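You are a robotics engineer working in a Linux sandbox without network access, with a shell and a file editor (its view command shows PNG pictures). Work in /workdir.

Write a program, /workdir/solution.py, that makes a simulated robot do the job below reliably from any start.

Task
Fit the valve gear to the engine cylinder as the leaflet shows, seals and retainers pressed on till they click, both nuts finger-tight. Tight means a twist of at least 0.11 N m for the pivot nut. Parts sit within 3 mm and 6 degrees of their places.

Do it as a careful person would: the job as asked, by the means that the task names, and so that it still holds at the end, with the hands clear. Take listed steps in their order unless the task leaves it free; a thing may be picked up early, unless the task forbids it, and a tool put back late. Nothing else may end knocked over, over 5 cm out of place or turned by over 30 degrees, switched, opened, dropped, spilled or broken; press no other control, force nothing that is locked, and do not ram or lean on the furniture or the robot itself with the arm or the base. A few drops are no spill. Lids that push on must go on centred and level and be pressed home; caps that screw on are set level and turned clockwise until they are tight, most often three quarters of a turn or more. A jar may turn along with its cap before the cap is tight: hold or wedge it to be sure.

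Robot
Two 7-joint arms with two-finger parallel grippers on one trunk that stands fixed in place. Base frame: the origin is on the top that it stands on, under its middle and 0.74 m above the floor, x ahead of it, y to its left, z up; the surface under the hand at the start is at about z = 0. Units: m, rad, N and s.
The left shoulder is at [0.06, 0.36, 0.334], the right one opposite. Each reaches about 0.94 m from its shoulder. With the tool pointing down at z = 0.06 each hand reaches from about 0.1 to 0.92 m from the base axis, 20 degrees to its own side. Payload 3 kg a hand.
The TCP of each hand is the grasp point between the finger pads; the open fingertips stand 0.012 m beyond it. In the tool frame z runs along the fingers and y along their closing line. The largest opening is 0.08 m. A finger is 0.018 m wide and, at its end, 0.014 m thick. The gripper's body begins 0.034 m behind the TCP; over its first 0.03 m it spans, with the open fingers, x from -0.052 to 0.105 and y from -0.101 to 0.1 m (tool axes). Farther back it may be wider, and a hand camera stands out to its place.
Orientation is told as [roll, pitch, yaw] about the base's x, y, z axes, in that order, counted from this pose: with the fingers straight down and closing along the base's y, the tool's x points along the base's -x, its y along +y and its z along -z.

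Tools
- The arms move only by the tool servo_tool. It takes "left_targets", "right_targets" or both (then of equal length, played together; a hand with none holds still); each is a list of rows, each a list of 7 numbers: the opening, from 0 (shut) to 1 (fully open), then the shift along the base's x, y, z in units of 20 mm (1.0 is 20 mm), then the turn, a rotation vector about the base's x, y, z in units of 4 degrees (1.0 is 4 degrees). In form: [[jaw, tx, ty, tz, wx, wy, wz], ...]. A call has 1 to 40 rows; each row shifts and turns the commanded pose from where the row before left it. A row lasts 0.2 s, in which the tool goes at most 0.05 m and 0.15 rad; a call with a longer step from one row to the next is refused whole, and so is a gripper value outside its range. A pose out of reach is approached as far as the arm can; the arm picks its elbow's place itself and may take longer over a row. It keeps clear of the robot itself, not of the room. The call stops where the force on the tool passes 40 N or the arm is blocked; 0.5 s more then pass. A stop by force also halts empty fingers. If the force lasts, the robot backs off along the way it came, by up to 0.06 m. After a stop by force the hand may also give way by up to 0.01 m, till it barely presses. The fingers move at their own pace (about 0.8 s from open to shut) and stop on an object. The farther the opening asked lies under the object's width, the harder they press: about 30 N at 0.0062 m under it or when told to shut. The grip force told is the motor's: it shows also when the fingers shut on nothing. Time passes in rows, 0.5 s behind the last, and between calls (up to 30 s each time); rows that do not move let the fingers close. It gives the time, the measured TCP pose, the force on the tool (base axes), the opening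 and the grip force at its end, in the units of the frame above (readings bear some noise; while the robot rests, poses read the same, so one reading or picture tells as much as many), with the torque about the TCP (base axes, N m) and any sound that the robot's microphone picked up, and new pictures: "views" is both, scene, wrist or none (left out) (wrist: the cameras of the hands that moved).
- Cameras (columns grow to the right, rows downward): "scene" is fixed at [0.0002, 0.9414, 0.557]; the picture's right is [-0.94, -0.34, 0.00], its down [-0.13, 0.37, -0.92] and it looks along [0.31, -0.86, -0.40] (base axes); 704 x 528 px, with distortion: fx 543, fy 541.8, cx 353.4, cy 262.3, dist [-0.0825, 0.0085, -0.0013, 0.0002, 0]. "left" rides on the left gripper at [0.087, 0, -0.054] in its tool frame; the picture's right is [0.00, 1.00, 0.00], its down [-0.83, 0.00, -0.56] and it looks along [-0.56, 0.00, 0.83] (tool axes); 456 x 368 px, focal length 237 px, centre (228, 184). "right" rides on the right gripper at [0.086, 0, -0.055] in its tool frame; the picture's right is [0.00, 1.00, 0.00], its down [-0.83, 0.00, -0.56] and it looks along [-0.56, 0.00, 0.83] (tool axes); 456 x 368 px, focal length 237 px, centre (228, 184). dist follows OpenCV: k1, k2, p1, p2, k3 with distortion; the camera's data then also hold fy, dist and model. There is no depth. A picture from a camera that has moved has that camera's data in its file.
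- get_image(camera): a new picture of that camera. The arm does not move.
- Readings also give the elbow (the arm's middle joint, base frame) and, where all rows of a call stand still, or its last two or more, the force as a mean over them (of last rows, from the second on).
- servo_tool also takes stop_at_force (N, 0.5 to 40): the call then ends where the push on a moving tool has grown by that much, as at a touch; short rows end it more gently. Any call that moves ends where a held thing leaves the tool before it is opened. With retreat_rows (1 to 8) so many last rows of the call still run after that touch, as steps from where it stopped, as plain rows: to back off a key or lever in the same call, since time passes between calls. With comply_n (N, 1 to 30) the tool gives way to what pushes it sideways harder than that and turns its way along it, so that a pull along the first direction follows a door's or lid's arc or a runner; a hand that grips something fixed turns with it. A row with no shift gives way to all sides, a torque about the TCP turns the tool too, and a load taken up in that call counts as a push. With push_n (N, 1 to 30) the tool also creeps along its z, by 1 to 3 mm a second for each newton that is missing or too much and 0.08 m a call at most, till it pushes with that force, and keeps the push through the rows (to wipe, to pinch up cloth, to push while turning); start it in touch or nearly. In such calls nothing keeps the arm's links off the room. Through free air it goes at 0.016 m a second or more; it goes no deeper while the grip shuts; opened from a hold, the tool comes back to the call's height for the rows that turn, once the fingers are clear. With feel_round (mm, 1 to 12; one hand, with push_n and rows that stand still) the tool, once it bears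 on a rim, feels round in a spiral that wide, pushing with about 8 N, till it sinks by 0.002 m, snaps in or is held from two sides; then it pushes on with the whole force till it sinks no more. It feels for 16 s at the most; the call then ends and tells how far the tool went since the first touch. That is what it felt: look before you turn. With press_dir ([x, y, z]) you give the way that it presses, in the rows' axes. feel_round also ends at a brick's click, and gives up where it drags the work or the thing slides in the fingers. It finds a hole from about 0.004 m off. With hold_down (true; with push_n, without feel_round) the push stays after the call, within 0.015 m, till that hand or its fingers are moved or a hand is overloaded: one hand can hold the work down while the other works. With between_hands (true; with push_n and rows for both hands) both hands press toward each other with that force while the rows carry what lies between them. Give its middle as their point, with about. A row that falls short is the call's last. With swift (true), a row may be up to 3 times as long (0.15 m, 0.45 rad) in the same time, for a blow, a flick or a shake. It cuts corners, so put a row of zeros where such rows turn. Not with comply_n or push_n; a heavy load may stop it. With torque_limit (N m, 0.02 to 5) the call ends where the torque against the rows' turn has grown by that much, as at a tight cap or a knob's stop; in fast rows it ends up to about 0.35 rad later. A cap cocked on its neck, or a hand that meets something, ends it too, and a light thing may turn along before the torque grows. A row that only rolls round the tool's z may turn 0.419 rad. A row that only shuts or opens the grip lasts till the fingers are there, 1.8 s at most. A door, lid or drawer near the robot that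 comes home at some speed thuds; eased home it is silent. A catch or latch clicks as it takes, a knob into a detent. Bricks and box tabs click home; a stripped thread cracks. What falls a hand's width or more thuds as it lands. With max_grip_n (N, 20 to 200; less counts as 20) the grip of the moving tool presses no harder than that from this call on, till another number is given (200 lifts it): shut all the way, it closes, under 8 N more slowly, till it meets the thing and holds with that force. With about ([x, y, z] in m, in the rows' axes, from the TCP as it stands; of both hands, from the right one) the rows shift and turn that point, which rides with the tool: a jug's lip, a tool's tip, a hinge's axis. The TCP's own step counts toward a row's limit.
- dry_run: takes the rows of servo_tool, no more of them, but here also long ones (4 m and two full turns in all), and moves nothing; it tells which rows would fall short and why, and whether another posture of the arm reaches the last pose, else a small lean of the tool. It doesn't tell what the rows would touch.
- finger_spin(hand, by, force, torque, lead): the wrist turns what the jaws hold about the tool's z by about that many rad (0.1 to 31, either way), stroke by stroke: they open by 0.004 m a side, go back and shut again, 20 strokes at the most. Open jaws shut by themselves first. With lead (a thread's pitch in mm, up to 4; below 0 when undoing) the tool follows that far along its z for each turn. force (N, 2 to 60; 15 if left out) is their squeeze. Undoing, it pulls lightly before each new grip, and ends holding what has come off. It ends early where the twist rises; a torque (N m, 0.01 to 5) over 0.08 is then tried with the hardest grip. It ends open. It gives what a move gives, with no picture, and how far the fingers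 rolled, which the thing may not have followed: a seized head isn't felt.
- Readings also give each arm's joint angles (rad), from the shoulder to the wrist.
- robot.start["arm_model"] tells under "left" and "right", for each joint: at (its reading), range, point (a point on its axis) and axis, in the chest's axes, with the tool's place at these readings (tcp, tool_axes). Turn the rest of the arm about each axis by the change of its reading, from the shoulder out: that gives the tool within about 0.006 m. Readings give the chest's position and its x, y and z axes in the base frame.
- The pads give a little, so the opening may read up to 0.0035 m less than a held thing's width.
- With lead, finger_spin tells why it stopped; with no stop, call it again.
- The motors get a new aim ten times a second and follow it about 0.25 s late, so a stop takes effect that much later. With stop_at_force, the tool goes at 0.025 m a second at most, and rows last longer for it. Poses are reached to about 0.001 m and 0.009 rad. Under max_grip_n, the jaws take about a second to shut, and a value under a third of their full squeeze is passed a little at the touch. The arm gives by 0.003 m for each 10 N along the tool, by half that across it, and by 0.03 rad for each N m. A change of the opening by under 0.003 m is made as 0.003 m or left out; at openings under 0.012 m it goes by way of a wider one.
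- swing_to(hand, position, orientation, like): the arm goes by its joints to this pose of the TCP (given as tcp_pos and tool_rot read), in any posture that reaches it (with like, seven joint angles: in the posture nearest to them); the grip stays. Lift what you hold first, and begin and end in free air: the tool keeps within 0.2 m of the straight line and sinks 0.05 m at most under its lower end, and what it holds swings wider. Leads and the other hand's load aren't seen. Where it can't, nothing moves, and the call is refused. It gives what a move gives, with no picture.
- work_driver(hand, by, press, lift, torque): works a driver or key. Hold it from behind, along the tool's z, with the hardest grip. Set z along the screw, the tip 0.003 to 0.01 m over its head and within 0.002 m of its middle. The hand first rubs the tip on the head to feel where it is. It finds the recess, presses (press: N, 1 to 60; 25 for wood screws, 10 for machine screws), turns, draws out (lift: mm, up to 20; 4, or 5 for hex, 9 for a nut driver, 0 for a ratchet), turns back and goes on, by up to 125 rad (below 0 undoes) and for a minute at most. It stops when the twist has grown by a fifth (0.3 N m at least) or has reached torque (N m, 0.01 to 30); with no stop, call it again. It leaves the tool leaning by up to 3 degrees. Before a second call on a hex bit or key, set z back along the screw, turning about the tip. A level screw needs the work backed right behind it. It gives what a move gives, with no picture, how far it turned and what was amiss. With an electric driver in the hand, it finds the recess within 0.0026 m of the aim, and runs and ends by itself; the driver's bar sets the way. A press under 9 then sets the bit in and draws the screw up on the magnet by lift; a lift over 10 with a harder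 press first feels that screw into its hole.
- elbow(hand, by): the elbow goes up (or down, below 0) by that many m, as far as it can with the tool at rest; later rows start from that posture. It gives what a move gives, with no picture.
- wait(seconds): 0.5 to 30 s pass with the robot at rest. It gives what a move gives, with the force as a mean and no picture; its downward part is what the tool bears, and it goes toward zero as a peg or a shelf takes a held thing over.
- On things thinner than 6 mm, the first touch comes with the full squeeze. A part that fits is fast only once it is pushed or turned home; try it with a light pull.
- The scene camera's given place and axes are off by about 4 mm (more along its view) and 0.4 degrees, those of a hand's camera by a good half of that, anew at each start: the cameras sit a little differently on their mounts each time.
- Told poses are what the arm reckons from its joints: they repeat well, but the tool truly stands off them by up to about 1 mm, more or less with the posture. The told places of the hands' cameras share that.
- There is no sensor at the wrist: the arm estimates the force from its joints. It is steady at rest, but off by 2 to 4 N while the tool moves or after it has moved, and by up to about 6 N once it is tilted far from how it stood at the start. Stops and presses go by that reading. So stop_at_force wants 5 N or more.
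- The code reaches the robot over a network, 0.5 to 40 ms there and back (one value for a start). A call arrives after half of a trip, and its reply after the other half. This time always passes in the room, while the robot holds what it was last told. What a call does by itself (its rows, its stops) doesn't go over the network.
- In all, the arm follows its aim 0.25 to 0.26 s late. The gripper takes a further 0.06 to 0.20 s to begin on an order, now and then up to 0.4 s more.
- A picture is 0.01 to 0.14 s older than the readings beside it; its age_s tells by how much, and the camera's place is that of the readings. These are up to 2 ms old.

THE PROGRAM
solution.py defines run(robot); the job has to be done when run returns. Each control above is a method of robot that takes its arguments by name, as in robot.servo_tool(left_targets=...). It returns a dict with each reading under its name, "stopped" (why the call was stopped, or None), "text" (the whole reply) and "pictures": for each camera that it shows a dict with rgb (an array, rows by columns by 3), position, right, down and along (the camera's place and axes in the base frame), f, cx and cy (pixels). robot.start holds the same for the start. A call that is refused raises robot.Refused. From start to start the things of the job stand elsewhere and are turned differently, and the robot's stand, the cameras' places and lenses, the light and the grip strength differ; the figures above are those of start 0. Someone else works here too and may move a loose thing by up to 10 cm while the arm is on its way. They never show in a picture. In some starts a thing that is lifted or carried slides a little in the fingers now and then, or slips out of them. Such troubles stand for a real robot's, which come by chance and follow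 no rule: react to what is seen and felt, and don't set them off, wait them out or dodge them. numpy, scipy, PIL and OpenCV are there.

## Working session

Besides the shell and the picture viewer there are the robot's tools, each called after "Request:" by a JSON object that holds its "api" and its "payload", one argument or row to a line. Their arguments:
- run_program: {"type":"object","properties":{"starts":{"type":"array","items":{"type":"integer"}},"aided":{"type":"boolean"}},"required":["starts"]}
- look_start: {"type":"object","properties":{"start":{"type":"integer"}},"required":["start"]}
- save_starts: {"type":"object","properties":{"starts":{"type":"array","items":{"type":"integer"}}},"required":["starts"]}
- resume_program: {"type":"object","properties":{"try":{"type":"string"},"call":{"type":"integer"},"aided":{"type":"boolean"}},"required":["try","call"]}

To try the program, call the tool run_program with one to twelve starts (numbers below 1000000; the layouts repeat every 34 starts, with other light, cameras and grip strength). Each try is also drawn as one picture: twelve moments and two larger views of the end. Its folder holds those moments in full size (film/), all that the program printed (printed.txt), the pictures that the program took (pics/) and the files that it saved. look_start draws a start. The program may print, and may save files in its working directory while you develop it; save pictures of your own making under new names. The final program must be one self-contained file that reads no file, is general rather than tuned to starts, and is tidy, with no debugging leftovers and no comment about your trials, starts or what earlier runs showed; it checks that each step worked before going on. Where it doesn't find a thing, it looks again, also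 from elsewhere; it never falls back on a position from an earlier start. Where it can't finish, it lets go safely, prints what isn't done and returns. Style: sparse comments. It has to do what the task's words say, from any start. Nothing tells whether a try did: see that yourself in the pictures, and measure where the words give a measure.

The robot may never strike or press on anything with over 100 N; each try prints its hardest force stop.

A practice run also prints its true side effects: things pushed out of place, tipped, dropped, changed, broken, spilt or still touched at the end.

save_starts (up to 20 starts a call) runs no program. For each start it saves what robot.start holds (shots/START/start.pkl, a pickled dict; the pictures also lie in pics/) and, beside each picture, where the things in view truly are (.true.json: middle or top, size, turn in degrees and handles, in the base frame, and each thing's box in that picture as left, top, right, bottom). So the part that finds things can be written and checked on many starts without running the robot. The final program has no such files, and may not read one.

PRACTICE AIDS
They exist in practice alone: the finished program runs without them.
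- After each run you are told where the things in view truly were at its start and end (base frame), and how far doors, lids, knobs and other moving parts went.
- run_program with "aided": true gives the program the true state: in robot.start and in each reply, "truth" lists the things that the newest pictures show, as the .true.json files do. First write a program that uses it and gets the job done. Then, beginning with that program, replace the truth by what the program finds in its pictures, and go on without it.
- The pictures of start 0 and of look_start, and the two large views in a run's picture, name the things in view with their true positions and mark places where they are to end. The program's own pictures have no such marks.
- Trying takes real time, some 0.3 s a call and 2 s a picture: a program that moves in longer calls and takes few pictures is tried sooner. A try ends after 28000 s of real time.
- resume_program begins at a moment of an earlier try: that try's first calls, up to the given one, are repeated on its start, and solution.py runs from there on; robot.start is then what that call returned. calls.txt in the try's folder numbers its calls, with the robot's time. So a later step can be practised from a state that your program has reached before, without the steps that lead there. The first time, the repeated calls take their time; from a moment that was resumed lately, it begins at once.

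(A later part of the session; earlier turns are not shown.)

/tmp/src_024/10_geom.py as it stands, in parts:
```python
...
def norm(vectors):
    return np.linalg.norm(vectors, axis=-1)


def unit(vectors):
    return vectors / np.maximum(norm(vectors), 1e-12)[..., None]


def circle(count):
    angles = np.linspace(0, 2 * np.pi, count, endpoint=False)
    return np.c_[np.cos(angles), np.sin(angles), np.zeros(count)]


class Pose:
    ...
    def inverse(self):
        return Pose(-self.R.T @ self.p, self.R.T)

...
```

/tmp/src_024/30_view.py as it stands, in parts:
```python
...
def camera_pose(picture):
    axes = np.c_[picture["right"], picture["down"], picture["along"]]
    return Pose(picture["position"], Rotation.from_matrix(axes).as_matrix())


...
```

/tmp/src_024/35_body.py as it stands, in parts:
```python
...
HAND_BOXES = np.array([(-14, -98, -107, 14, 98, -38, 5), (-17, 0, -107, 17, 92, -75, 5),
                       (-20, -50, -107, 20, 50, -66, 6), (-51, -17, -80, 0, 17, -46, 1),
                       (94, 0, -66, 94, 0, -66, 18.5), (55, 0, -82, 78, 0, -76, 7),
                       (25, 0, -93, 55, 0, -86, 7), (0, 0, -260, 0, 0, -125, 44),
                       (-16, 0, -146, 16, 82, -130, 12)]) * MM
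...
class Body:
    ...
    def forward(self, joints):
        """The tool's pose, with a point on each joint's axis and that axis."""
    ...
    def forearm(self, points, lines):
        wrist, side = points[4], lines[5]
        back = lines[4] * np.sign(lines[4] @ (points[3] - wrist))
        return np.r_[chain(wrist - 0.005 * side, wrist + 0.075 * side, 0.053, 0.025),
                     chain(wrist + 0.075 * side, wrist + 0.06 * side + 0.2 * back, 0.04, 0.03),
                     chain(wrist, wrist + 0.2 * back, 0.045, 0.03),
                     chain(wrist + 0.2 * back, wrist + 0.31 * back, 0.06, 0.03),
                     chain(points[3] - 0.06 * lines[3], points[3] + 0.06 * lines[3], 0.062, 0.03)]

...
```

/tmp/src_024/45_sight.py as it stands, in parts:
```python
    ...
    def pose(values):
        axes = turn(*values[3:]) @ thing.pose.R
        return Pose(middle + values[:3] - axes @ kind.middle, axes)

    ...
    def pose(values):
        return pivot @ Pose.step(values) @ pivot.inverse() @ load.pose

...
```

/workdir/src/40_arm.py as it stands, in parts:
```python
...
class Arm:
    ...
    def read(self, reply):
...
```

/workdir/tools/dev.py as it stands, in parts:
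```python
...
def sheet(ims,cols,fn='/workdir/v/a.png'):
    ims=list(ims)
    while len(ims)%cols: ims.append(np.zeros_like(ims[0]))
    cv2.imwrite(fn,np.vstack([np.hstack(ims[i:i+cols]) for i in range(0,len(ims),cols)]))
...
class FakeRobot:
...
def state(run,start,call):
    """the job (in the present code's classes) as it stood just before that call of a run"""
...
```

```bash
cd /workdir && cat src/55_scout.py src/60_job.py
```

```text
ALL_ROUND = np.array([0, 0.6, -0.6, 1.3, -1.3, 2.2, -2.2, 3.1])
SURVEY = [(-0.13, 0.25), (0.13, 0.25), (0.13, 0), (-0.13, 0), (-0.13, -0.25), (0.13, -0.25)]
OUTSKIRTS = [(0.3, -0.3), (0.05, -0.5), (-0.22, -0.4), (-0.24, -0.05), (0, -0.12), (0, 0.13), (-0.2, 0.3), (0.15, 0.36)]
ALL_OVER = [(0, 0.5, 0), (-1, 0.1, 0), (0, 0.1, 0.3), (1, 0.1, 0), (0, 0, 0), (2, 0.1, 0), (-2, 0.1, 0),
            (0.5, 0.4, -0.2)]
BETWEEN_POSTS = [(0, 0, 0), (-1.2, 0, 0), (1.2, 0, 0), (np.pi, 0, 0), (0, 0.4, 0)]
PLAIN = 0.4


class Scout:
    """Moves the arms through free air and keeps the knowledge of the bench up to date."""

    def __init__(self, robot):
        self.arms = [Arm(robot, "left"), Arm(robot, "right")]
        self.bench = Bench()
        self.planner = Planner(self.bench, self.arms)
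        self.busy = self.arms[1]
        self.views = [View(robot.start["pictures"][arm.name], arm) for arm in self.arms]
        self.doubted, self.surveys = [], 0

    def travel(self, arm, joints, path=()):
        """Swings the arm to the head of the path, once the other one is out of the way."""
        if arm is not self.busy:
            self.travel(self.busy, HOME)
            self.busy = arm
        other = self.planner.other(arm)
        solid = np.r_[self.bench.solid(), other.body.solid(other.joints)]
        least = min(0.01, *[self.planner.leeway(arm, end, solid) - 0.003 for end in (arm.joints, joints)])
        stops = self.planner.way(arm, arm.joints, joints, solid, least)
        try:
            if not stops:
                raise Trouble("no free way for the arm")
            for via in stops[:-1]:
                arm.swing(via)
            arm.swing(joints, *path[:1])
            if path[1:] and not arm.reaches(path[1:]):
                raise Trouble("the arm can't get down there")
        except (Trouble, arm.robot.Refused) as trouble:
            if path and not isinstance(trouble, Lost):
                self.planner.barred.append((arm, path[-1]))
            raise
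        arm.shaft = path

    def visit(self, target, ranges, yaws, leans, arms=None):
        """A list with a picture of the target from the first open viewpoint, if there is one."""
        for _ in range(3):
            found = self.planner.viewpoint(arms or sorted(self.arms, key=lambda arm: arm is not self.busy),
                                           target, ranges, yaws, leans)
            if not found:
                break
            arm, path, joints = found
            self.calibrate(arm)
            try:
                self.travel(arm, joints, path)
            except (Trouble, arm.robot.Refused) as trouble:
                say('  visit', trouble)
                continue
            if arm.jaw < WIDEST:
                arm.grip(WIDEST)
            if path[1:]:
                arm.go(path[-1])
            view = arm.look()
            arm.withdraw()
            return [view]
        return []

    def masked(self, views):
        pieces = self.bench.fixtures() + [arm.body.stand for arm in self.arms]
        for view, piece in itertools.product(views, pieces):
            view.cover(piece)
        return views

    def find_work(self):
        bench, first, views = self.bench, self.views, []
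        for count, (x, y) in enumerate([(0.33, 0.35), (0.33, -0.05), (0.4, 0.15), (0.3, 0.5), (0.3, -0.25)]):
            views += self.visit(np.array([x, y, 0]), (0.5, 0.45), (0, 0.4, -0.4), (0.6, 0.4), self.arms[:1])
            if count and views:
                bench.engine = bench.engine or find_engine(views)
            if bench.engine:
                bench.leaflet = find_leaflet(views + first, bench.engine)
                bench.holder = find_holder(views, bench.engine)
            if bench.leaflet:
                break
        if not bench.engine:
            raise Trouble("the engine is not to be seen")
        self.calibrate(self.arms[0])
        bench.engine = self.arms[0].engine
        self.survey(views)

    def engine_views(self, arm, stances):
        """Close pictures of the engine, each with the hand at a yaw, a lean and a roll."""
        engine, solid = self.bench.engine, self.planner.obstacles(arm)
        for yaw, lean, roll in stances:
            for extra, back in itertools.product((0, 0.25, -0.25), (0, 0.03)):
                pose = engine @ Pose(turn(0, 0, yaw) @ (0.035 - back, 0, 0.225), attitude(yaw, lean + extra, roll))
                joints, cost = self.planner.route(arm, [pose], WIDEST, solid)
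                if cost < 1.0:
                    with contextlib.suppress(Trouble, arm.robot.Refused):
                        self.travel(arm, joints, [pose])
                        if arm.jaw < WIDEST:
                            arm.grip(WIDEST)
                        yield arm.look()
                    break

    def calibrate(self, arm):
        """Learns, once, how the arm's camera sits."""
        engine, views = self.bench.engine, []
        if arm.engine or not engine:
            return
        for view in self.engine_views(arm, ALL_OVER):
            views.append(view)
            if len(views) >= 5:
                fix, found, support = calibrate(engine, views, self.bench.fitted)
                say('calib', arm.name, fix.p * 1000, turn_of(fix.R) * 1000, (found.p - engine.p) * 1000, found.yaw * 1000, support)
                if support.mean() > 0.35:
                    arm.fix, arm.engine = fix, found
                    return
        arm.fix, arm.engine = calibrate(engine, views, self.bench.fitted)[:2] if len(views) > 2 else (Pose(), engine)
        say('calib poor', arm.name, len(views))

    def survey(self, views=()):
        """Finds the loose parts anew; looks farther afield where some don't show plainly."""
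        bench, views, turned = self.bench, list(views), (0, 0, 0.9, -0.9)[self.surveys % 4]
        self.surveys += 1
        for targets in (SURVEY, OUTSKIRTS):
            for x, y in targets:
                views += self.visit(bench.engine((x, y, 0)), (0.33, 0.4), ALL_ROUND + turned, (0.6, 0.35, 0.1, 0.8))
            for view in views:
                view.clear = view.beside_fingers.copy()
            bench.holder = find_holder(views, bench.engine) or bench.holder
            self.views = self.masked(views)
            chart = Chart(views, (0, bench.engine.p[1] - 0.65), bench.engine.p[:2] + (0.4, 0.42))
            bench.loose = []
            for kind in SEAL, ROCKER, SPRING, NUT, RETAINER, ROD:
                bench.loose += self.candidates(kind, chart, views)[:len(bench.free(kind))]
            bench.clutter = chart.clutter(bench.loose)
            say('survey', len(views), [(t.kind.name[:3], round(float(t.merit), 2), self.off(t)) for t in bench.loose], len(bench.clutter))
            if not any(self.short_of(kind) for kind in KINDS):
                break

    def short_of(self, kind):
        found = [thing for thing in self.bench.loose if thing.kind is kind and thing.merit > PLAIN]
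        return len(found) < len(self.bench.free(kind))

    def candidates(self, kind, chart, views):
        """What may be parts of this kind; the likeliest first."""
        bench = self.bench
        found = [(merit, Thing(kind, kind.lying(place, yaw + np.pi / 2 * (kind is ROD), kind.rolls[0])))
                 for merit, place, yaw in chart.spots(kind.paints[0], *kind.patch)]
        for y in (-0.024, 0.024) if kind is ROD and bench.holder else ():
            rod, support = sight_thing(Thing(ROD, bench.holder @ Pose((0, y, 0.006))), views, 0.002, 1e-6)
            found.append((1.2 * support.max(), rod))
        ranking = []
        for merit, thing in found:
            merit -= 0.35 * (bench.engine.inverse()(thing.middle)[1] < -0.4)
            merit -= 0.2 * sum(other is kind and norm(place - thing.middle) < 0.015 for other, place in self.doubted)
            if not any(gap_between(balls(thing.middle, 0), other.solid) < 0.003 for other in bench.loose):
                ranking.append(Thing(kind, thing.pose, merit))
        return sorted(ranking, key=operator.attrgetter("merit"), reverse=True)

    def identify(self, thing):
        """Finds out just where and how the part lies, from closer by till that is plain."""
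        kind, close, ranking = thing.kind, [], []
        if kind is ROD and thing.upright:
            return
        views = [view for view in self.views if view.sees(view.project(thing.solid[:, :3])).all()]
        views = sorted(views, key=lambda view: norm(view.camera.p - thing.middle))[:3]
        for turned in (0, 1.7, -1.7, None):
            if len(views) > 1:
                if close:
                    chart = Chart(close, thing.middle[:2] - 0.1, thing.middle[:2] + 0.1)
                    others = [other for other in self.bench.loose if other is not thing]
                    spots = [spot for spot in chart.spots(kind.paints[0], *kind.patch)
                             if all(norm((other.middle - spot[1])[:2]) > 0.012 for other in others)]
                    if spots:
                        _, place, yaw = max(spots, key=lambda spot: spot[0] - 2 * norm(spot[1] - thing.middle))
                        thing.pose = kind.lying(place, yaw + np.pi / 2 * (kind is ROD), kind.rolls[0])
                ranking = ways_to_lie(thing, views)
                say('  lies', len(close), [(rollof(t), round(float(m), 2)) for m, t in ranking], self.off(ranking[0][1]))
                if ranking[0][0] > max(1.1, *[merit + 0.17 for merit, _ in ranking[1:]], 0) and (close or not thing.moved):
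                    break
            if turned is not None:
                first = close[0].tool.yaw - np.pi if close else 0
                close += self.masked(self.visit(thing.middle, (0.16, 0.2, 0.25, 0.3), first + turned + ALL_ROUND, (0.3, 0.6, 0)))
                views = close if len(close) > 1 else []
        if not ranking or ranking[0][0] < 0.7:
            self.doubted.append((kind, thing.middle))
            raise Lost(f"no {kind.name} lies where one seemed to")
        thing.pose, thing.moved = ranking[0][1].pose, False
        if thing.upright:
            thing.pose = Pose.flat(*thing.pose.p, thing.pose.yaw)

    def on_posts(self, kind):
        """For each free post of the kind, the part that is seen on it, or None."""
        arm = min(self.arms, key=lambda arm: norm(arm.body.shoulder - self.bench.engine.p) - 0.2 * (arm is self.busy))
        self.calibrate(arm)
        views = list(itertools.islice(self.engine_views(arm, BETWEEN_POSTS), 3))
        return arm, {side: self.on_post(kind, side, views) for side in self.bench.free(kind) if views}

    def on_post(self, kind, side, views):
        fits, engine = [], views[0].arm.engine
        for height in np.arange(kind.rest, min(kind.entry, kind.rest + 0.04), 0.005):
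            for yaw in (0, 0.35, -0.35) if kind.period else (0,):
                guess = Thing(kind, engine @ kind.place(side, height) @ Pose.flat(0, 0, 0, yaw))
                thing, support = sight_thing(guess, views, 0.0007, 0.1, 0.01, 0.002)
                fits.append((np.sort(support + [overlap(thing, view, 0) for view in views])[-2:].mean(), thing))
        merit, thing = max(fits, key=operator.itemgetter(0))
        say('  on post', kind.name, side, round(merit, 2), (engine @ kind.place(side)).inverse()(thing.pose.p) * 1000, round(np.degrees(wrap(thing.pose.yaw - engine.yaw)), 1), self.off(thing))
        return thing if merit > 0.65 else None


def way_left(arm, seat):
    """How far the held part is above its place on the post."""
    return seat.inverse()(arm.pose(arm.load.pose.p))[2] - arm.load.kind.rest


class Job(Scout):
    def pick(self, thing, grasp):
        arm, kind, planned, views, merit = grasp.arm, thing.kind, thing.pose, [], 0.0
        self.travel(arm, grasp.joints, grasp.path)
        arm.grip(grasp.opening)

        def sight():
            views.extend([arm.look()] if kind is ROD else self.masked([arm.look()]))
            found, support = sight_thing(thing, views, twist=0.1 if kind.period or not thing.upright else 1e-6)
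            say('  see', (found.middle - thing.middle) * 1000, support, round(overlap(found, views[-1]), 2), self.off(found))
            thing.pose = found.pose
            return support[-1] + overlap(found, views[-1]) * (kind is not ROD)

        for pose in grasp.path[1:-2]:
            arm.go(thing.pose @ planned.inverse() @ pose)
            if pose.p[2] - grasp.tool.p[2] < 0.1 and abs(pose.p[2] - grasp.tool.p[2] - 0.06) > 0.01:
                merit = sight()
        if merit < (0.15 if kind is ROD else 0.6):
            raise Lost(f"the {kind.name} is no longer there")
        tool = thing.pose @ planned.inverse() @ grasp.tool
        if hand_gap(tool, grasp.opening, self.bench.solid(thing)) < 0.0005:
            thing.moved = True
            raise Trouble("no room for the fingers")
        if not (arm.move(tool.raised(0.008), step=0.005, stop_at_force=10) and arm.move(tool, step=0.002, stop_at_force=10)):
            self.planner.barred.append((arm, grasp.tool))
            raise Lost("the fingers met something")
        sight()
        offset = arm.pose.inverse()(thing.middle) - grasp.load.middle
        arm.grip(0)
        say('  grip', arm.opening, round(grasp.width, 4), offset * 1000)
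        thing.moved = True
        if not -0.0045 < arm.opening - grasp.width < 0.002:
            arm.grip(grasp.opening)
            raise Lost(f"the fingers did not close on the {kind.name}")
        self.bench.loose.remove(thing)
        arm.load = Thing(kind, grasp.load.pose.shifted(offset * (1, 0, 1)))
        self.check_grip(arm, arm.look())
        arm.withdraw()

    def check_grip(self, arm, view):
        before = arm.load
        arm.load, support = sight_load(before, view)
        say('  load', [((t.middle - before.middle) * 1000, round(np.degrees(setting_lean(t)[0]), 1), round(s, 2)) for t, s in sight_load.last], self.off(Thing(before.kind, arm.pose @ arm.load.pose)))
        return support

    def set_down(self, arm):
        """Puts the held part on a free spot, as nearly upright as the hand allows."""
        staging = self.planner.staging(arm, self.bench.free(arm.load.kind)[0])
        if not staging:
            raise Trouble("no free spot on the bench")
        path, joints, thing = staging
        self.travel(arm, joints, path)
        arm.go(path[-2])
        arm.move(path[-1], step=0.002, stop_at_force=7)
        arm.let_go(0.012)
        thing.moved = True
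        self.bench.loose.append(thing)
        arm.withdraw()
        say('  staged', thing.middle * 1000, rollof(thing), self.off(thing))

    def come_above(self, arm, load, side):
        """Brings the hand over the post. Gives the post's foot, turned as the part is to sit on it."""
        kind, views = load.kind, []
        yaw, joints, _ = self.planner.fitting(arm, load, side)
        if joints is None:
            raise Trouble("the post is out of reach")
        seat = kind.place(side, 0) @ Pose.flat(0, 0, 0, yaw)
        tool = arm.engine @ seat @ load.pose.inverse()
        self.travel(arm, joints, descent(tool.raised(kind.entry), travel_height(kind)))
        for lift in (0.045, 0.012):
            arm.go(tool.raised(kind.entry + lift))
            views.append(arm.look())
            if arm.load:
                views[-1].cover(moved(load.solid + (0, 0, 0, 0.001), views[-1].tool @ load.pose))
        engine, support = sight_engine(arm.engine, views, self.bench.fitted)
        say('  engine', (engine.p - arm.engine.p) * 1000, support)
        if arm.load:
            self.check_grip(arm, views[-1])
        return engine @ seat

    def put_on(self, arm, seat):
        """Gets the held part started on its post."""
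        kind, held = arm.load.kind, arm.load.pose
        if kind is not ROD and abs(setting_lean(arm.load)[0]) > 0.13:
            raise Trouble(f"the {kind.name} sits askew in the fingers")
        for miss in (0, 0), (0.001, 0), (-0.001, 0):
            arm.settle(seat.shifted((*miss, kind.entry + 0.003)) @ held.inverse())
            if kind is NUT:
                arm.sink(0.011, 6)
            elif arm.sink(0.01, 7):
                arm.feel_round(3)
            say('  in', round((way_left(arm, seat) + kind.rest - kind.entry) * 1000, 1), arm.stopped[:30], arm.heard)
            if way_left(arm, seat) < kind.entry - kind.rest - 0.002:
                return
            arm.go(arm.aim.raised(0.006), step=0.003)
        raise Trouble(f"the {kind.name} does not go on")

    def slide_down(self, arm, seat):
        """Pushes the held part down its post and lets go; gives how far above its place it was then."""
        snaps = arm.load.kind in (SEAL, RETAINER)
        if way_left(arm, seat) > 0.007:
            arm.sink(way_left(arm, seat) - 0.006, 12, step=0.004)
        say('  down', round(way_left(arm, seat) * 1000, 1), arm.stopped[:30])
        if way_left(arm, seat) < 0.009:
            arm.sink(way_left(arm, seat) + (0.015 if snaps else 0.008), 30 if snaps else 7)
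        if way_left(arm, seat) > 0.0025 and not snaps:
            say('  feel', round(way_left(arm, seat) * 1000, 1))
            arm.feel_round(2)
        left = way_left(arm, seat)
        say('  home', round(left * 1000, 1), arm.stopped[:30], arm.heard)
        arm.let_go(0.006)
        return left

    def press(self, arm, kind, seat, left):
        """Presses a seal or retainer down with the fingertips, astride the valve's stem, till it clicks."""
        touch = seat @ Pose((0, 0, kind.rest + kind.height + 0.012), FINGERS_DOWN)
        for _ in range(3):
            if self.clicked():
                break
            arm.go(touch.raised(max(left, 0) + 0.007), step=0.005)
            arm.grip(0.009)
            if left > 0.003:
                arm.sink(left, 12, step=0.004)
            arm.sink(0.023, 38)
            left = arm.pose.p[2] - touch.p[2]
            say('  pressed', (arm.pose.p - touch.p) * 1000, arm.heard)
        if arm.jaw < 0.012:
            arm.go(arm.aim.raised(0.012), step=0.005)
            arm.grip(0.02)
        return self.clicked()

    def clicked(self):
        return any("snap" in arm.heard for arm in self.arms)

    def tighten(self, arm, seat):
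        """Runs the held nut down; tells whether it came tight, and no sooner than at the rocker arm."""
        start, turned = way_left(arm, seat), 0.0
        arm.load = None
        for _ in range(8):
            turned += arm.spin(by=31, force=15, torque=0.2, lead=PITCH)
            left = start - turned / (2 * np.pi) * PITCH * MM
            say('  spun', round(turned, 1), round(left * 1000, 1), arm.pose.p[2], arm.stopped[:40])
            if "twist" in arm.stopped:
                if left < 0.003:
                    return True
                turned -= arm.spin(by=-min(turned + 1, 31), force=15, lead=-PITCH)
                arm.let_go(0.008)
            elif left < -0.003:
                arm.go(Pose(seat((0, 0, NUT.rest + NUT.hold + 0.003)), arm.aim.R), step=0.003)
        return False

    def make_fast(self, arm, seat, side):
        """Brings home the held part that is on its post."""
        kind = arm.load.kind
        if kind is NUT:
            fast = self.tighten(arm, seat)
        else:
            left = self.slide_down(arm, seat)
            fast = self.press(arm, kind, seat, left) if kind in (SEAL, RETAINER) else left < 0.0025
        if not fast:
            raise Trouble(f"the {kind.name} is not home")
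        self.bench.fitted.append((kind, side))
        for each in self.arms:
            each.heard = ""
        arm.move(arm.aim.raised(0.02), step=0.01)
        arm.withdraw()

    def fit_one(self, kind):
        """Takes a part of the kind and fits it, or else sets it down where it is easier to take."""
        side = self.bench.free(kind)[0]
        things = [thing for thing in self.bench.loose if thing.kind is kind]
        for thing in sorted(things, key=lambda thing: (thing.merit > PLAIN, thing.moved), reverse=True):
            self.identify(thing)
            grasp = self.planner.direct_grasp(thing, side, self.busy) or self.planner.any_grasp(thing)
            if grasp:
                break
        else:
            raise Lost(f"no {kind.name} can be taken")
        say(kind.name, side, grasp.arm.name, grasp.direct, (thing.middle - self.bench.engine.p) * 1000, rollof(thing), 'lean %.2f' % np.arcsin(grasp.tool.R[2, 0]))
        arm = grasp.arm
        self.calibrate(arm)
        self.pick(thing, grasp)
        if grasp.direct:
            seat = self.come_above(arm, arm.load, side)
            self.put_on(arm, seat)
            self.make_fast(arm, seat, side)
        else:
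            self.set_down(arm)

    def take_up(self, arm, thing, side):
        """Takes hold again of a part that sits on its post but is not fast, and brings it home."""
        kind = thing.kind
        load = Thing(kind, Pose((0, 0, kind.hold), FINGERS_DOWN).inverse())
        seat = self.come_above(arm, load, side)
        arm.grip(kind.width + (0.007 if kind is SPRING else 0.011))
        tool = seat.raised(seat.inverse()(thing.pose.p)[2]) @ load.pose.inverse()
        if not arm.move(tool, step=0.003, stop_at_force=10):
            raise Trouble("the fingers met something")
        arm.grip(0)
        say('  regrip', arm.opening)
        if abs(arm.opening - kind.width) > 0.003:
            raise Lost(f"no {kind.name} is on the post")
        arm.load = load
        self.make_fast(arm, seat, side)

    def recover(self, kind, trouble):
        """Frees the hand and finds out where the parts are."""
        self.busy.withdraw()
        if self.busy.load:
            self.set_down(self.busy)
        if isinstance(trouble, Lost):
            self.survey()
        if self.short_of(kind):
            arm, things = self.on_posts(kind)
            for side, thing in things.items():
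                if thing:
                    self.take_up(arm, thing, side)

    def fit_pair(self, kind):
        trouble = None
        for _ in range(24):
            if not self.bench.free(kind):
                return
            try:
                if trouble:
                    self.recover(kind, trouble)
                else:
                    self.fit_one(kind)
                trouble = None
            except (Trouble, self.busy.robot.Refused) as new:
                say('TROUBLE', new, self.busy.pose.p, self.busy.stopped[:60])
                trouble = trouble if isinstance(trouble, Lost) else new
        raise Trouble(f"the {kind.name} would not go on")

    def clear_off(self):
        """Puts down what the hand still holds and parks the arm."""
        arm = self.busy
        with contextlib.suppress(Trouble, arm.robot.Refused):
            arm.withdraw()
            if arm.load:
                self.set_down(arm)
            self.travel(arm, HOME)


def run(robot):
    job = Job(robot)
    try:
        job.find_work()
        for kind in KINDS:
            job.fit_pair(kind)
    except (Trouble, robot.Refused) as trouble:
        print("Stopped:", trouble)
    job.clear_off()
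    for kind in KINDS:
        if job.bench.free(kind):
            print(f"Not done: {len(job.bench.free(kind))} x {kind.name}")
```

```bash
cd /workdir && for f in mk.sh aid.py rec.py body.py sum.py pics.py state.py dev.py; do echo "## $f"; cat tools/$f; done; echo; cat /tmp/r.py
```

```text
## mk.sh
cd /workdir; cat src/*.py tools/aid.py tools/rec.py ${1:-/tmp/body.py} > solution.py; python3 -c "import ast;ast.parse(open('solution.py').read())"
## aid.py


NAMES={"valve stem seal":SEAL,"valve spring":SPRING,"spring retainer":RETAINER,"push rod":ROD,"rocker arm":ROCKER,"pivot nut":NUT}
def truth_thing(t):
    k=NAMES[t['name']]; yaw=np.radians(t['yaw']+(90 if k is ROCKER else 0))
    return Thing(k,Pose.flat(*t['centre'][:2],.006 if k is ROD else 0,yaw))
def truth_bench(T):
    T=list({(t['name'],*t['centre']):t for t in T}.values())
    rods=[t['centre'] for t in T if t['name']=='push rod']
    if len(rods)<2: return None
    b=Bench(); r=np.mean(rods,0)
    b.engine=Pose((r[0]-.08,r[1]+.2,0)); b.holder=Pose((r[0],r[1],0))
    for t in T:
        if t['name'] in NAMES: b.loose.append(truth_thing(t))
        if t['name']=='leaflet' and abs(t['centre'][1]-b.engine.p[1])<.45: b.leaflet=Pose.flat(*t['centre'][:2],0,np.radians(t['yaw']+90))@Pose((-.094,0,0))
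    return b
## rec.py


import pickle
class Recorder:
    def __init__(s, robot):
        s._r = robot; s.start = robot.start; s.Refused = robot.Refused; s.n = -1; s.f = open('rec.pkl', 'wb'); pickle.dump(s.start, s.f); s.truth = robot.start.get('truth')
    def __getattr__(s, name):
        def call(**k):
            o = getattr(s._r, name)(**k); s.n += 1; pickle.dump((name, k, o), s.f); s.f.flush()
            odd=[l[:130] for l in o['text'].split('\n') if not l.startswith(('t:','left_','right_','chest','left joints','right joints','stopped: None','taken','every row','fingers rolled','strokes','heard: snap')) and not any(w in l for w in('as much as was asked','since the first touch','it sank and bears','twist at the wrist','stops so far','hardest press of'))]
            if odd: say('   !!',s.n,name,odd)
            if o.get('truth'): s.truth = o['truth']
            return o
        return call
    def save(s):
        import resource; say('MEM', resource.getrusage(0).ru_maxrss // 1000, 'CPU', int(resource.getrusage(0).ru_utime))
np.set_printoptions(precision=2, suppress=True, linewidth=170)
_f = open('log.txt', 'w')
def say(*a): print(' '.join(str(x) for x in a).replace('np.float64','').replace('np.float32','').replace('array',''), file=_f, flush=True)
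## body.py


def rollof(t): return int(round(np.degrees(np.arctan2(t.pose.R[2,1],t.pose.R[2,2]))))
def _off(job,th):
    T=[t for t in (job.arms[0].robot.truth or []) if NAMES.get(t['name']) is th.kind]
    if not T: return ''
    t=min(T,key=lambda t:norm(t['centre']-th.middle)); return 'T%s/%d'%(np.round((th.middle-t['centre'])*1000).astype(int).tolist(),t['tilt'])
Scout.off=_off
_run=run
def run(robot):
    robot=Recorder(robot)
    try: _run(robot)
    except Exception:
        import traceback; say(traceback.format_exc()); print('CRASH')
    finally: robot.save()
## sum.py
"""short account of runs: python3 tools/sum.py 025"""
import glob,sys,re,pickle,os
import numpy as np
PL={'valve stem seal':(.026,.117),'valve spring':(.026,.122),'spring retainer':(.026,.139),'push rod':(-.025,.085),'rocker arm':(-.001,.150),'pivot nut':(0,.162)}
for d in sorted(glob.glob('/workdir/runs/%s_*'%sys.argv[1]),key=lambda d:int(d.split('start')[-1])):
    if not os.path.exists(d+'/log.txt') or (sys.argv[2:] and d.split('start')[-1] not in sys.argv[2:]): continue
    L=open(d+'/log.txt').read().split('\n'); n=int(d.split('start')[-1])
    calls=open(d+'/calls.txt').read().strip().split('\n')[-1].split() if os.path.exists(d+'/calls.txt') else ['?','?']
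    print('==',n,'L%d'%(n%34),calls[0],'calls',calls[1],'s','surveys',sum(l.startswith('survey') for l in L),'staged',sum('staged' in l for l in L),open(d+'/printed.txt').read().strip().replace('\n',' | ')[:60])
    last=''; seen={}
    for i,l in enumerate(L):
        if re.match(r'(seal|spring|retainer|push rod|rocker arm|nut) -?21',l): last=l[:14]
        l=re.sub(r",? ?'hardest press[^']*'",'',l)
        if l.startswith(('TROUBLE','calib poor','Traceback','  feel','  on post','  regrip')) or ('!!' in l and 'left the tool' not in l and '[]' not in l):
            l=l.replace('TROUBLE ','').replace('a part slipped out of the fingers','SLIP').replace('servo_tool ','').strip(); l=l.split(' stopped')[0] if 'SLIP' in l else l
            key=last+re.sub(r'[-0-9. ]','',l)[:30]; seen[key]=seen.get(key,0)+1
            if seen[key]<3: print('  ',i+1,last[:10],'|',l[:120])
## pics.py
"""python3 tools/pics.py run start cols call call ... : montage of the program's pictures by call number (as in calls.txt)"""
import sys,cv2,glob,numpy as np
d='/workdir/runs/%03d_start%s'%(int(sys.argv[1]),sys.argv[2]); cols=int(sys.argv[3])
C=[int(l.split()[0]) for l in open(d+'/calls.txt') if 'get_image' in l]
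F=sorted([f for f in glob.glob(d+'/pics/*.png') if '/000_' not in f],key=lambda f:int(f.split('/')[-1].split('_')[0]))
want=[c for a in sys.argv[4:] for c in C if int(a.split('-')[0])<=c<=int(a.split('-')[-1])]
ims=[cv2.putText(cv2.imread(F[C.index(c)]),str(c)+F[C.index(c)].split('_')[-1][0],(5,20),0,.7,(0,255,0),2) for c in want]
while len(ims)%cols: ims.append(ims[0]*0)
cv2.imwrite('/workdir/v/a.png',np.vstack([np.hstack(ims[i:i+cols]) for i in range(0,len(ims),cols)]))
## state.py
import sys,pickle,os,resource
d,stop,fn=sys.argv[1],int(sys.argv[2]),sys.argv[3]; os.chdir('/tmp')
f=open(d+'/rec.pkl','rb'); a=pickle.load(f)
if isinstance(a,tuple): st,log=a
else:
    st,log=a,[]
    while True:
        try: log.append(pickle.load(f))
        except Exception: break
G={}; exec(compile(open(d+'/solution.py').read(),'sol','exec'),G); G['Scout'].off=lambda s,t:''
class Stop(BaseException): pass
REF=[]
class Robot:
    class Refused(Exception): pass
    start=st; i=0
    def __getattr__(s,name):
        def call(**k):
            if s.i>=min(stop,len(log)): raise Stop()
            n,kk,o=log[s.i]
            if n!=name or (name=='swing_to' and max(abs(x-y) for x,y in zip(k['like'],kk['like']))>1e-3):
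                if name=='swing_to': REF.append((s.i,k)); raise s.Refused('replay')
                print('DIVERGED',s.i,n,name); raise Stop()
            s.i+=1; return o
        return call
jobs=[]; init=G['Scout'].__init__
def new(s,r): jobs.append(s); init(s,r)
G['Scout'].__init__=new
try: G['_run'](Robot())
except Stop: pass
j=jobs[0]; b=j.bench; P=lambda p:p and (p.p,p.R)
pickle.dump(dict(fix=[P(b.engine),P(b.holder),P(b.leaflet)],clutter=b.clutter,fitted=[(k.name,s) for k,s in b.fitted],loose=[(t.kind.name,P(t.pose)) for t in b.loose],
  arms=[(P(a.fix),P(a.engine),a.load and (a.load.kind.name,P(a.load.pose)),a.jaw) for a in j.arms],busy=j.arms.index(j.busy),refused=REF),open(fn,'wb'))
print('MEM',resource.getrusage(0).ru_maxrss//1000,'CPU',int(resource.getrusage(0).ru_utime))
## dev.py
import glob,pickle,json,os,sys
import numpy as np
src=''.join(open(f).read() for f in sorted(glob.glob('/workdir/src/*.py')))
exec(compile(src,'src','exec'),globals())
np.set_printoptions(precision=2,suppress=True,linewidth=170)
class FakeArm:
    def __init__(s,start,h):
        s.name=h; s.opening=.08; s.fix=Pose()
        tool=Pose(start[h+'_tcp_pos'],Rotation.from_euler('xyz',start[h+'_tool_rot']).as_matrix()@FINGERS_DOWN)
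        s.mount=tool.inverse()@camera_pose(start['pictures'][h])
def load(d):
    """views of an old-style log: returns arms, views by hand, truth"""
    n=int(d.rstrip('/').split('start')[-1]); st=pickle.load(open(f'/workdir/shots/{n}/start.pkl','rb'))
    arms={h:FakeArm(st,h) for h in('left','right')}; V={'left':[],'right':[]}; T={}
    for name,k,o in pickle.load(open(d+'/log.pkl','rb')):
        for h in arms:
            if h+'_grip_width' in o: arms[h].opening=o[h+'_grip_width']
        for h,p in o.get('pictures',{}).items():
            if h in V: V[h].append(View(p,arms[h])); V[h][-1].truth=o.get('truth')
        for t in o.get('truth',[]): T[(t['name'],*t['centre'])]=t
    return arms,V,list(T.values())
def engine_truth(T):
    r=np.mean([t['centre'] for t in T if t['name']=='push rod'],0); return np.array([r[0]-.08,r[1]+.2,0])
def draw(view,items,centre=None,half=90,sc=4,gam=1):
    """items: (shape, pose in camera)"""
    c=view.pixels(items[0][1](centre if centre is not None else [0,0,0])).astype(int)
    x0,y0=np.clip(c-half,0,view.size-2*half)
    im=(255*(view.rgb[y0:y0+2*half,x0:x0+2*half,::-1]/255)**gam).astype(np.uint8)
    im=cv2.resize(im,None,fx=sc,fy=sc,interpolation=cv2.INTER_CUBIC)
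    for sh,pl in items:
        rows=sh.edges(pl.inverse().p); px=view.pixels(pl(rows[:,:3])); ok=view.sees(px)
        for p,o in zip((px-[x0,y0]+.5)*sc-.5,ok): cv2.circle(im,tuple(np.int32(p*8)),8,(0,255,0) if o else (255,0,255),-1,cv2.LINE_AA,3)
    return im
def sheet(ims,cols,fn='/workdir/v/a.png'):
    ims=list(ims)
    while len(ims)%cols: ims.append(np.zeros_like(ims[0]))
    cv2.imwrite(fn,np.vstack([np.hstack(ims[i:i+cols]) for i in range(0,len(ims),cols)]))
DATA=sorted(glob.glob('/workdir/runs/008_*')+glob.glob('/workdir/runs/009_*'))
exec(open('/workdir/tools/aid.py').read())
class FakeRobot:
    def __init__(s,n): s.start=pickle.load(open(f'/workdir/shots/{n}/start.pkl','rb')) if isinstance(n,int) else n
def shot_truth(n): return [t for f in glob.glob(f'/workdir/shots/{n}/**/*.true.json',recursive=True) for t in (lambda j:j if isinstance(j,list) else j.get('things',j))(json.load(open(f)))]
def replay(d):
    """views of a Recorder log, with the arms' states"""
    st,log=read_rec(d); rb=FakeRobot(st); arms={h:Arm(rb,h) for h in('left','right')}; V=[]; T=st.get('truth')
    for i,(n,k,o) in enumerate(log):
        for h,a in arms.items():
            if h+'_tcp_pos' in o: a.read(o)
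        for h,p in o.get('pictures',{}).items():
            if h in arms:
                v=View(p,arms[h]); v.truth=o.get('truth'); v.state={h:(a.pose,a.joints) for h,a in arms.items()}; v.i=i; V.append(v)
    return arms,V,log
def survey_set(d):
    """(views that look at the bench from afar, truth list, engine place) for either log format"""
    if os.path.exists(d+'/log.pkl'):
        arms,V,T=load(d); return V['left']+V['right'],T,engine_truth(T)
    arms,V,log=replay(d); T=list({(t['name'],*t['centre']):t for v in V if v.i<53 for t in v.truth}.values())
    return [v for v in V if v.i<53],T,engine_truth(list({round(t['centre'][1],2):t for t in T if t['name']=='push rod'}.values()))
SETS=DATA+sorted(glob.glob('/workdir/runs/020_*'))
def start_views(d):
    st=read_rec(d)[0] if os.path.exists(d+'/rec.pkl') else FakeRobot(int(d.split('start')[-1])).start
    return [View(st['pictures'][h],FakeArm(st,h)) for h in('left','right')]
def bench_of(T,E):
    b=Bench(); b.engine=Pose(E); b.holder=Pose(E+(.08,-.2,0))
    lf=[t for t in T if t['name']=='leaflet' and abs(t['centre'][1]-E[1])<.45][0]; b.leaflet=Pose.flat(*lf['centre'][:2],0,np.radians(lf['yaw']+90))@Pose((-.094,0,0))
    return b
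def calibrated(d):
    V,T,E=survey_set(d); b=bench_of(T,E); bodies=[Arm(FakeRobot(0),h).body for h in('left','right')]
    for h in('left','right'):
        C=[v for v in V if v.arm.name==h and v.camera.p[2]<.315 and norm((v.tool.p-E)[:2])<.08]
        if len(C)>2: C[0].arm.fix=calibrate(Pose(E),C)[0]
    for v in V:
        v.paints
        for p in b.fixtures()+[x.stand for x in bodies]: v.cover(p)
    return V,T,b
def rollof(t): return int(round(np.degrees(np.arctan2(t.pose.R[2,1],t.pose.R[2,2]))))

def read_rec(d):
    f=open(d+'/rec.pkl','rb'); a=pickle.load(f)
    if isinstance(a,tuple): return a
    log=[]
    while True:
        try: log.append(pickle.load(f))
        except Exception: return a,log
def say(*a): print(*a)
Scout.off=lambda s,t:''
def state(run,start,call):
    """the job (in the present code's classes) as it stood just before that call of a run"""
    import subprocess
    d=f'/workdir/runs/{run:03d}_start{start}'; fn=f'/tmp/state_{run}_{start}_{call}.pkl'
    if not os.path.exists(fn): subprocess.run(['python3','/workdir/tools/state.py',d,str(call),fn],check=True)
    S=pickle.load(open(fn,'rb')); st,log=read_rec(d); job=Job(FakeRobot(st)); K={k.name:k for k in KINDS}; P=lambda p:p and Pose(*p)
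    b=job.bench; b.engine,b.holder,b.leaflet=map(P,S['fix']); b.clutter=S['clutter']; b.fitted=[(K[k],s) for k,s in S['fitted']]
    b.loose=[Thing(K[k],P(p)) for k,p in S['loose']]
    for a,(fix,eng,ld,jaw) in zip(job.arms,S['arms']):
        a.read(st if not call else [o for n,k,o in log[:call] if a.name+'_tcp_pos' in o][-1]); a.aim=a.pose; a.fix=P(fix); a.engine=P(eng); a.jaw=jaw; a.load=ld and Thing(K[ld[0]],P(ld[1]))
    job.busy=job.arms[S['busy']]; job.log=log
    return job
def view_at(job,i):
    n,k,o=job.log[i]; a=[a for a in job.arms if a.name in o['pictures']][0]; a.opening=[o[a.name+'_grip_width'] for n,k,o in job.log[:i+1] if a.name+'_grip_width' in o][-1]
    return View(o['pictures'][a.name],a)

exec(open('/workdir/tools/dev.py').read())
j=state(25,79,222); a=j.arms[0]; b=j.bench; st=j.arms[0].robot.start
a.read(j.log[222][2]); pic=st['pictures']['scene']; C=camera_pose(pic)
K=np.array([[pic['f'],0,pic['cx']],[0,pic.get('fy',pic['f']),pic['cy']],[0,0,1]])
def over(im,arms):
    im=cv2.resize(im,None,fx=2,fy=2,interpolation=cv2.INTER_CUBIC); raw=im.copy()
    for a,q in arms:
        tool,p,l=a.body.forward(q); F=a.body.forearm(p,l); L=C.inverse()(F[:,:3])
        px=cv2.projectPoints(L,np.zeros(3),np.zeros(3),K,np.array(pic['dist']))[0][:,0]*2
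        for u,r,z in zip(px,F[:,3],L[:,2]): cv2.circle(im,tuple(np.int32(u)),int(2*pic['f']*r/z),(0,255,0),1)
    return im,raw
im,raw=over(cv2.imread('/workdir/runs/026_start79/scene.png'),[(a,a.joints)])
im2,raw2=over(st['pictures']['scene']['rgb'][...,::-1].copy(),[(x,np.array(st[x.name+'_joint angles'])) for x in j.arms])
sheet([im[100:700,300:1000],im2[0:600,300:1000],raw[100:700,300:1000],raw2[0:600,300:1000]],2)
```

```bash
cd /workdir && cp -r src /tmp/src_025 && sed -i 's/wrist, side = points\[4\], lines\[5\]/wrist, side = points[4], -lines[5]/' src/35_body.py && cat > /tmp/r.py <<'EOF'
exec(open('/workdir/tools/dev.py').read())
j=state(25,79,222); a=j.arms[0]; b=j.bench; st=j.arms[0].robot.start
a.read(j.log[222][2]); pic=st['pictures']['scene']; C=camera_pose(pic)
K=np.array([[pic['f'],0,pic['cx']],[0,pic.get('fy',pic['f']),pic['cy']],[0,0,1]])
def over(im,arms):
    im=cv2.resize(im,None,fx=2,fy=2,interpolation=cv2.INTER_CUBIC); raw=im.copy()
    for a,q in arms:
        tool,p,l=a.body.forward(q); F=a.body.forearm(p,l); L=C.inverse()(F[:,:3])
        px=cv2.projectPoints(L,np.zeros(3),np.zeros(3),K,np.array(pic['dist']))[0][:,0]*2
        for u,r,z in zip(px,F[:,3],L[:,2]): cv2.circle(im,tuple(np.int32(u)),int(2*pic['f']*r/z),(0,255,0),1)
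    return im,raw
im,raw=over(cv2.imread('/workdir/runs/026_start79/scene.png'),[(a,a.joints)])
im2,raw2=over(st['pictures']['scene']['rgb'][...,::-1].copy(),[(x,np.array(st[x.name+'_joint angles'])) for x in j.arms])
sheet([im[100:700,300:1000],im2[0:600,300:1000],raw[100:700,300:1000],raw2[0:600,300:1000]],2)
for x in j.arms: print(x.name,x.body.axes.round(2).tolist(), x.body.at)
EOF
OMP_NUM_THREADS=1 python3 /tmp/r.py
```

```text
left [[0.0, 0.0, -1.0], [-0.15, 0.99, 0.0], [0.23, 0.03, -0.97], [-0.14, 0.99, 0.0], [-0.84, -0.12, 0.53], [-0.14, 0.99, -0.0], [-0.0, 0.0, 1.0]] [-0.15 -0.23  0.01  2.37  0.    1.01 -0.14]
right [[0.0, 0.0, 1.0], [-0.43, 0.9, 0.0], [0.07, 0.03, 1.0], [-0.5, 0.86, 0.01], [0.76, 0.44, -0.48], [-0.51, 0.86, -0.0], [0.0, -0.0, -1.0]] [ 0.45  0.08  0.08  1.99 -0.01  1.07  0.53]
```

View /workdir/v/a.png

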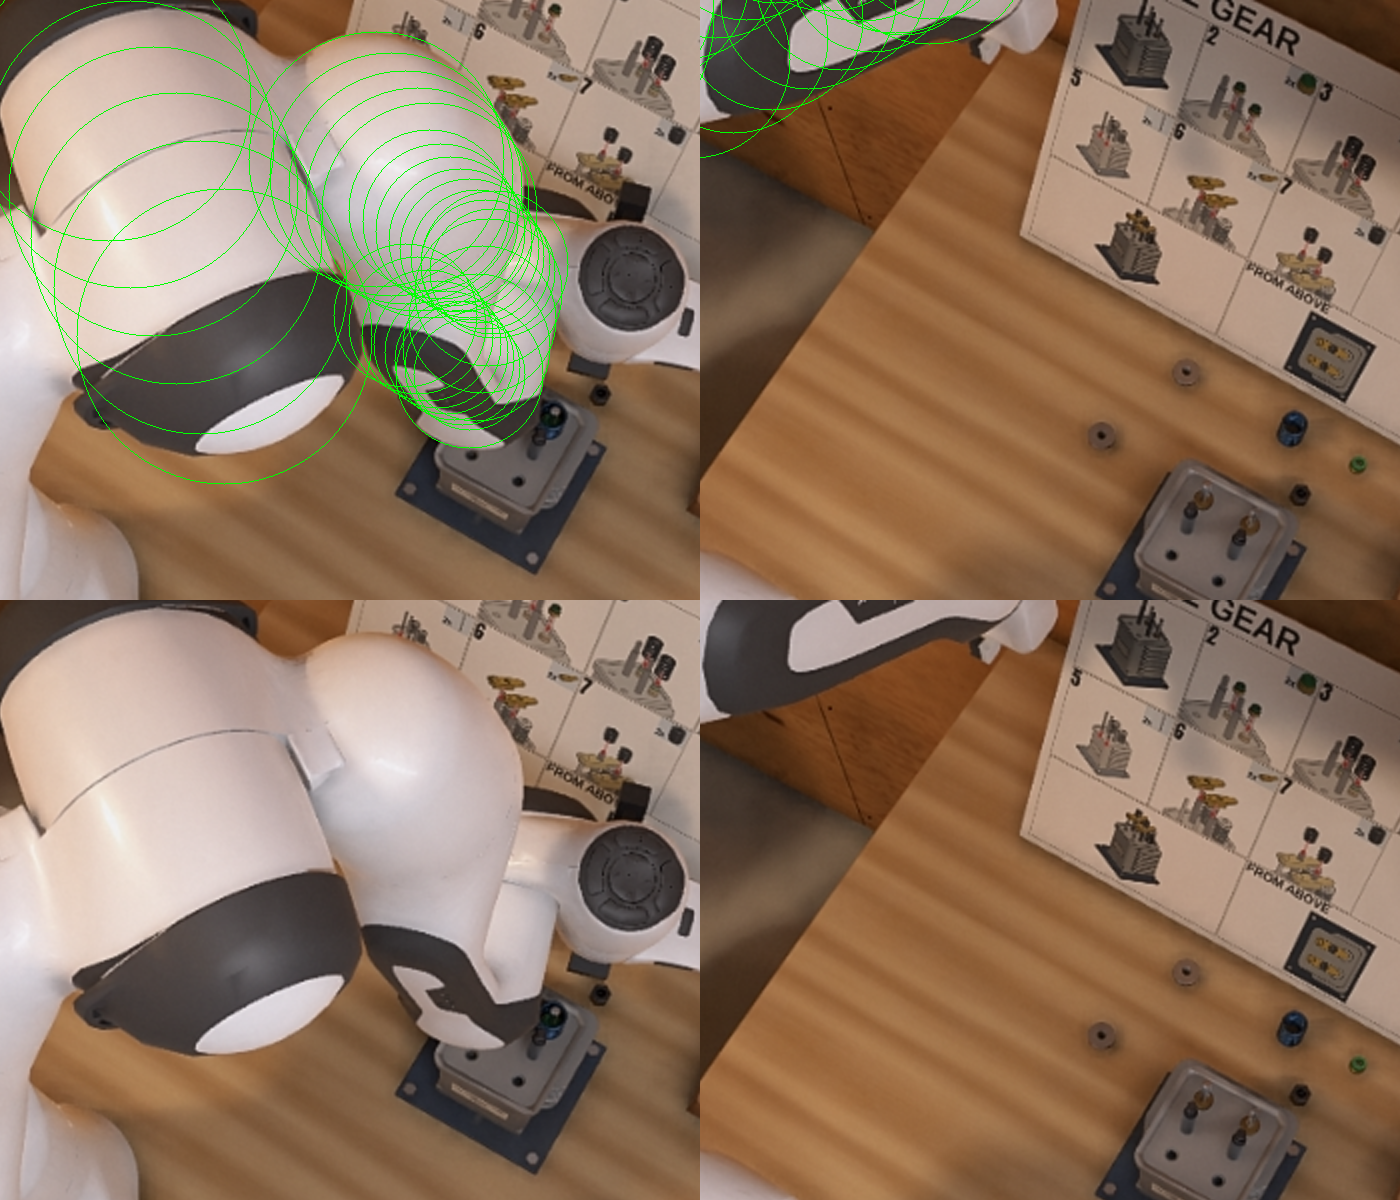

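```bash
cd /workdir && cat > /tmp/r2.py <<'EOF'
exec(open('/workdir/tools/dev.py').read())
ims=[]
for n in range(34):
    st=FakeRobot(n).start; pic=st['pictures']['scene']; C=camera_pose(pic)
    K=np.array([[pic['f'],0,pic['cx']],[0,pic.get('fy',pic['f']),pic['cy']],[0,0,1]])
    a=Arm(FakeRobot(n),'right'); tool,p,l=a.body.forward(a.joints); F=a.body.forearm(p,l); L=C.inverse()(F[:,:3])
    px=cv2.projectPoints(L,np.zeros(3),np.zeros(3),K,np.array(pic['dist']))[0][:,0]
    w=cv2.projectPoints(C.inverse()(p[4:5]),np.zeros(3),np.zeros(3),K,np.array(pic['dist']))[0][0,0]
    if 60<w[0]<650 and 20<w[1]<450: print(n,w,C.p,a.joints); ims.append((n,w,pic,px,F,L))
out=[]
for n,w,pic,px,F,L in ims[:3]:
    im=cv2.resize(pic['rgb'][...,::-1].copy(),None,fx=2,fy=2,interpolation=cv2.INTER_CUBIC)
    for u,r,z in zip(px,F[:,3],L[:,2]): cv2.circle(im,tuple(np.int32(u*2)),int(2*pic['f']*r/z),(0,255,0),1)
    x0,y0=np.clip(np.int32(w*2)-200,0,(1408-400,1056-400)); out.append(im[y0:y0+400,x0:x0+400])
if out: sheet(out,3)
EOF
OMP_NUM_THREADS=1 python3 /tmp/r2.py
```

```text
0 [280.72  32.86] [0.   0.94 0.56] [ 0.61  0.24  0.06  1.71 -0.01  1.19  0.67]
1 [210.45  36.13] [0.08 0.96 0.47] [ 0.53  0.41  0.08  1.5  -0.04  1.23  0.62]
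6 [622.1  110.25] [ 0.12 -0.03  1.03] [ 0.43  0.04  0.08  2.07 -0.    1.03  0.52]
8 [526.37  29.34] [0.04 0.01 1.11] [ 0.62  0.16  0.09  1.73 -0.02  1.25  0.72]
11 [320.43  49.9 ] [-0.07  1.22  0.55] [ 0.56 -0.08  0.08  2.04  0.01  1.19  0.64]
15 [186.99  55.36] [0.1  0.91 0.34] [ 0.52  0.45  0.1   1.47 -0.05  1.23  0.63]
20 [274.3   74.08] [-0.26  1.29  0.72] [ 0.54  0.34  0.08  1.66 -0.03  1.14  0.63]
```

```bash
cd /workdir && sed -i 's/ims\[:3\]/[ims[i] for i in (2,3,6)]/' /tmp/r2.py && OMP_NUM_THREADS=1 python3 /tmp/r2.py >/dev/null
```

```text
(no output)
```

View /workdir/v/a.png

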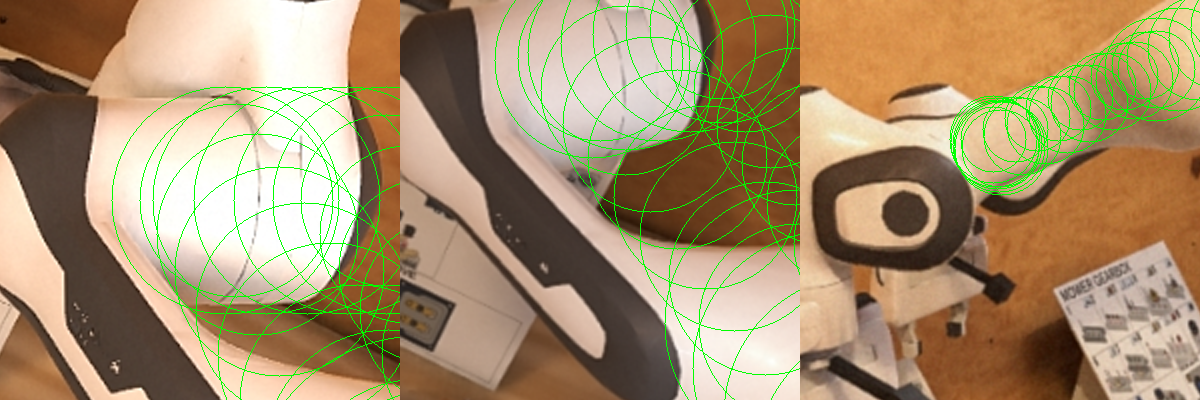

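```bash
cd /workdir && sed -i 's/wrist, side = points\[4\], -lines\[5\]/wrist, side = points[4], lines[5] * np.sign(self.axes[0, 2])/' src/35_body.py && cat > /tmp/r3.py <<'EOF'
exec(open('/workdir/tools/dev.py').read())
out=[]
for h in('left','right'):
  ims=[]
  for n in range(34):
    st=FakeRobot(n).start; pic=st['pictures']['scene']; C=camera_pose(pic)
    K=np.array([[pic['f'],0,pic['cx']],[0,pic.get('fy',pic['f']),pic['cy']],[0,0,1]])
    a=Arm(FakeRobot(n),h); pr=lambda P:cv2.projectPoints(C.inverse()(P),np.zeros(3),np.zeros(3),K,np.array(pic['dist']))[0][:,0]
    w=pr(a.pose([(0,0,-.11)]))[0]; d=norm(a.pose.p-C.p)
    if 60<w[0]<650 and 60<w[1]<450 and C.inverse()(a.pose.p)[2]>.2: ims.append((d,n,w,pic,a,K,C))
  print(h,[(i[1],round(i[0],2)) for i in ims])
  for d,n,w,pic,a,K,C in sorted(ims,key=lambda i:i[0])[:3]:
    pr=lambda P:cv2.projectPoints(C.inverse()(P),np.zeros(3),np.zeros(3),K,np.array(pic['dist']))[0][:,0]
    s=d*2.2
    im=cv2.resize(pic['rgb'][...,::-1].copy(),None,fx=s,fy=s,interpolation=cv2.INTER_CUBIC)
    for i,b in enumerate(HAND_BOXES):
        P=np.array(list(itertools.product(*zip(b[:3],b[3:6])))); sp=np.random.default_rng(0).normal(size=(60,3)); P=(P[:,None]+unit(sp)*b[6]).reshape(-1,3)
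        cv2.polylines(im,[cv2.convexHull(np.int32(pr(a.pose(P))*s))],True,(0,255,0) if i not in(1,8) else (0,0,255),1)
    im=cv2.copyMakeBorder(im,250,250,250,250,0); x0,y0=np.int32(w*s)+250-220; out.append(cv2.putText(im[y0:y0+440,x0:x0+440].copy(),h+str(n),(5,20),0,.7,(255,0,0),2))
sheet(out,3)
EOF
OMP_NUM_THREADS=1 python3 /tmp/r3.py
```

```text
left [(0, np.float64(0.66)), (4, np.float64(0.82)), (5, np.float64(0.55)), (10, np.float64(0.77)), (11, np.float64(1.03)), (14, np.float64(0.6)), (16, np.float64(0.67)), (17, np.float64(0.53)), (20, np.float64(1.04)), (28, np.float64(0.66)), (29, np.float64(0.64)), (32, np.float64(0.7))]
right [(0, np.float64(1.09)), (1, np.float64(1.09)), (6, np.float64(0.83)), (11, np.float64(1.39)), (12, np.float64(1.03)), (14, np.float64(1.03)), (15, np.float64(1.03)), (18, np.float64(0.86)), (20, np.float64(1.59)), (22, np.float64(1.05)), (23, np.float64(0.96)), (28, np.float64(1.13)), (33, np.float64(1.12))]
```

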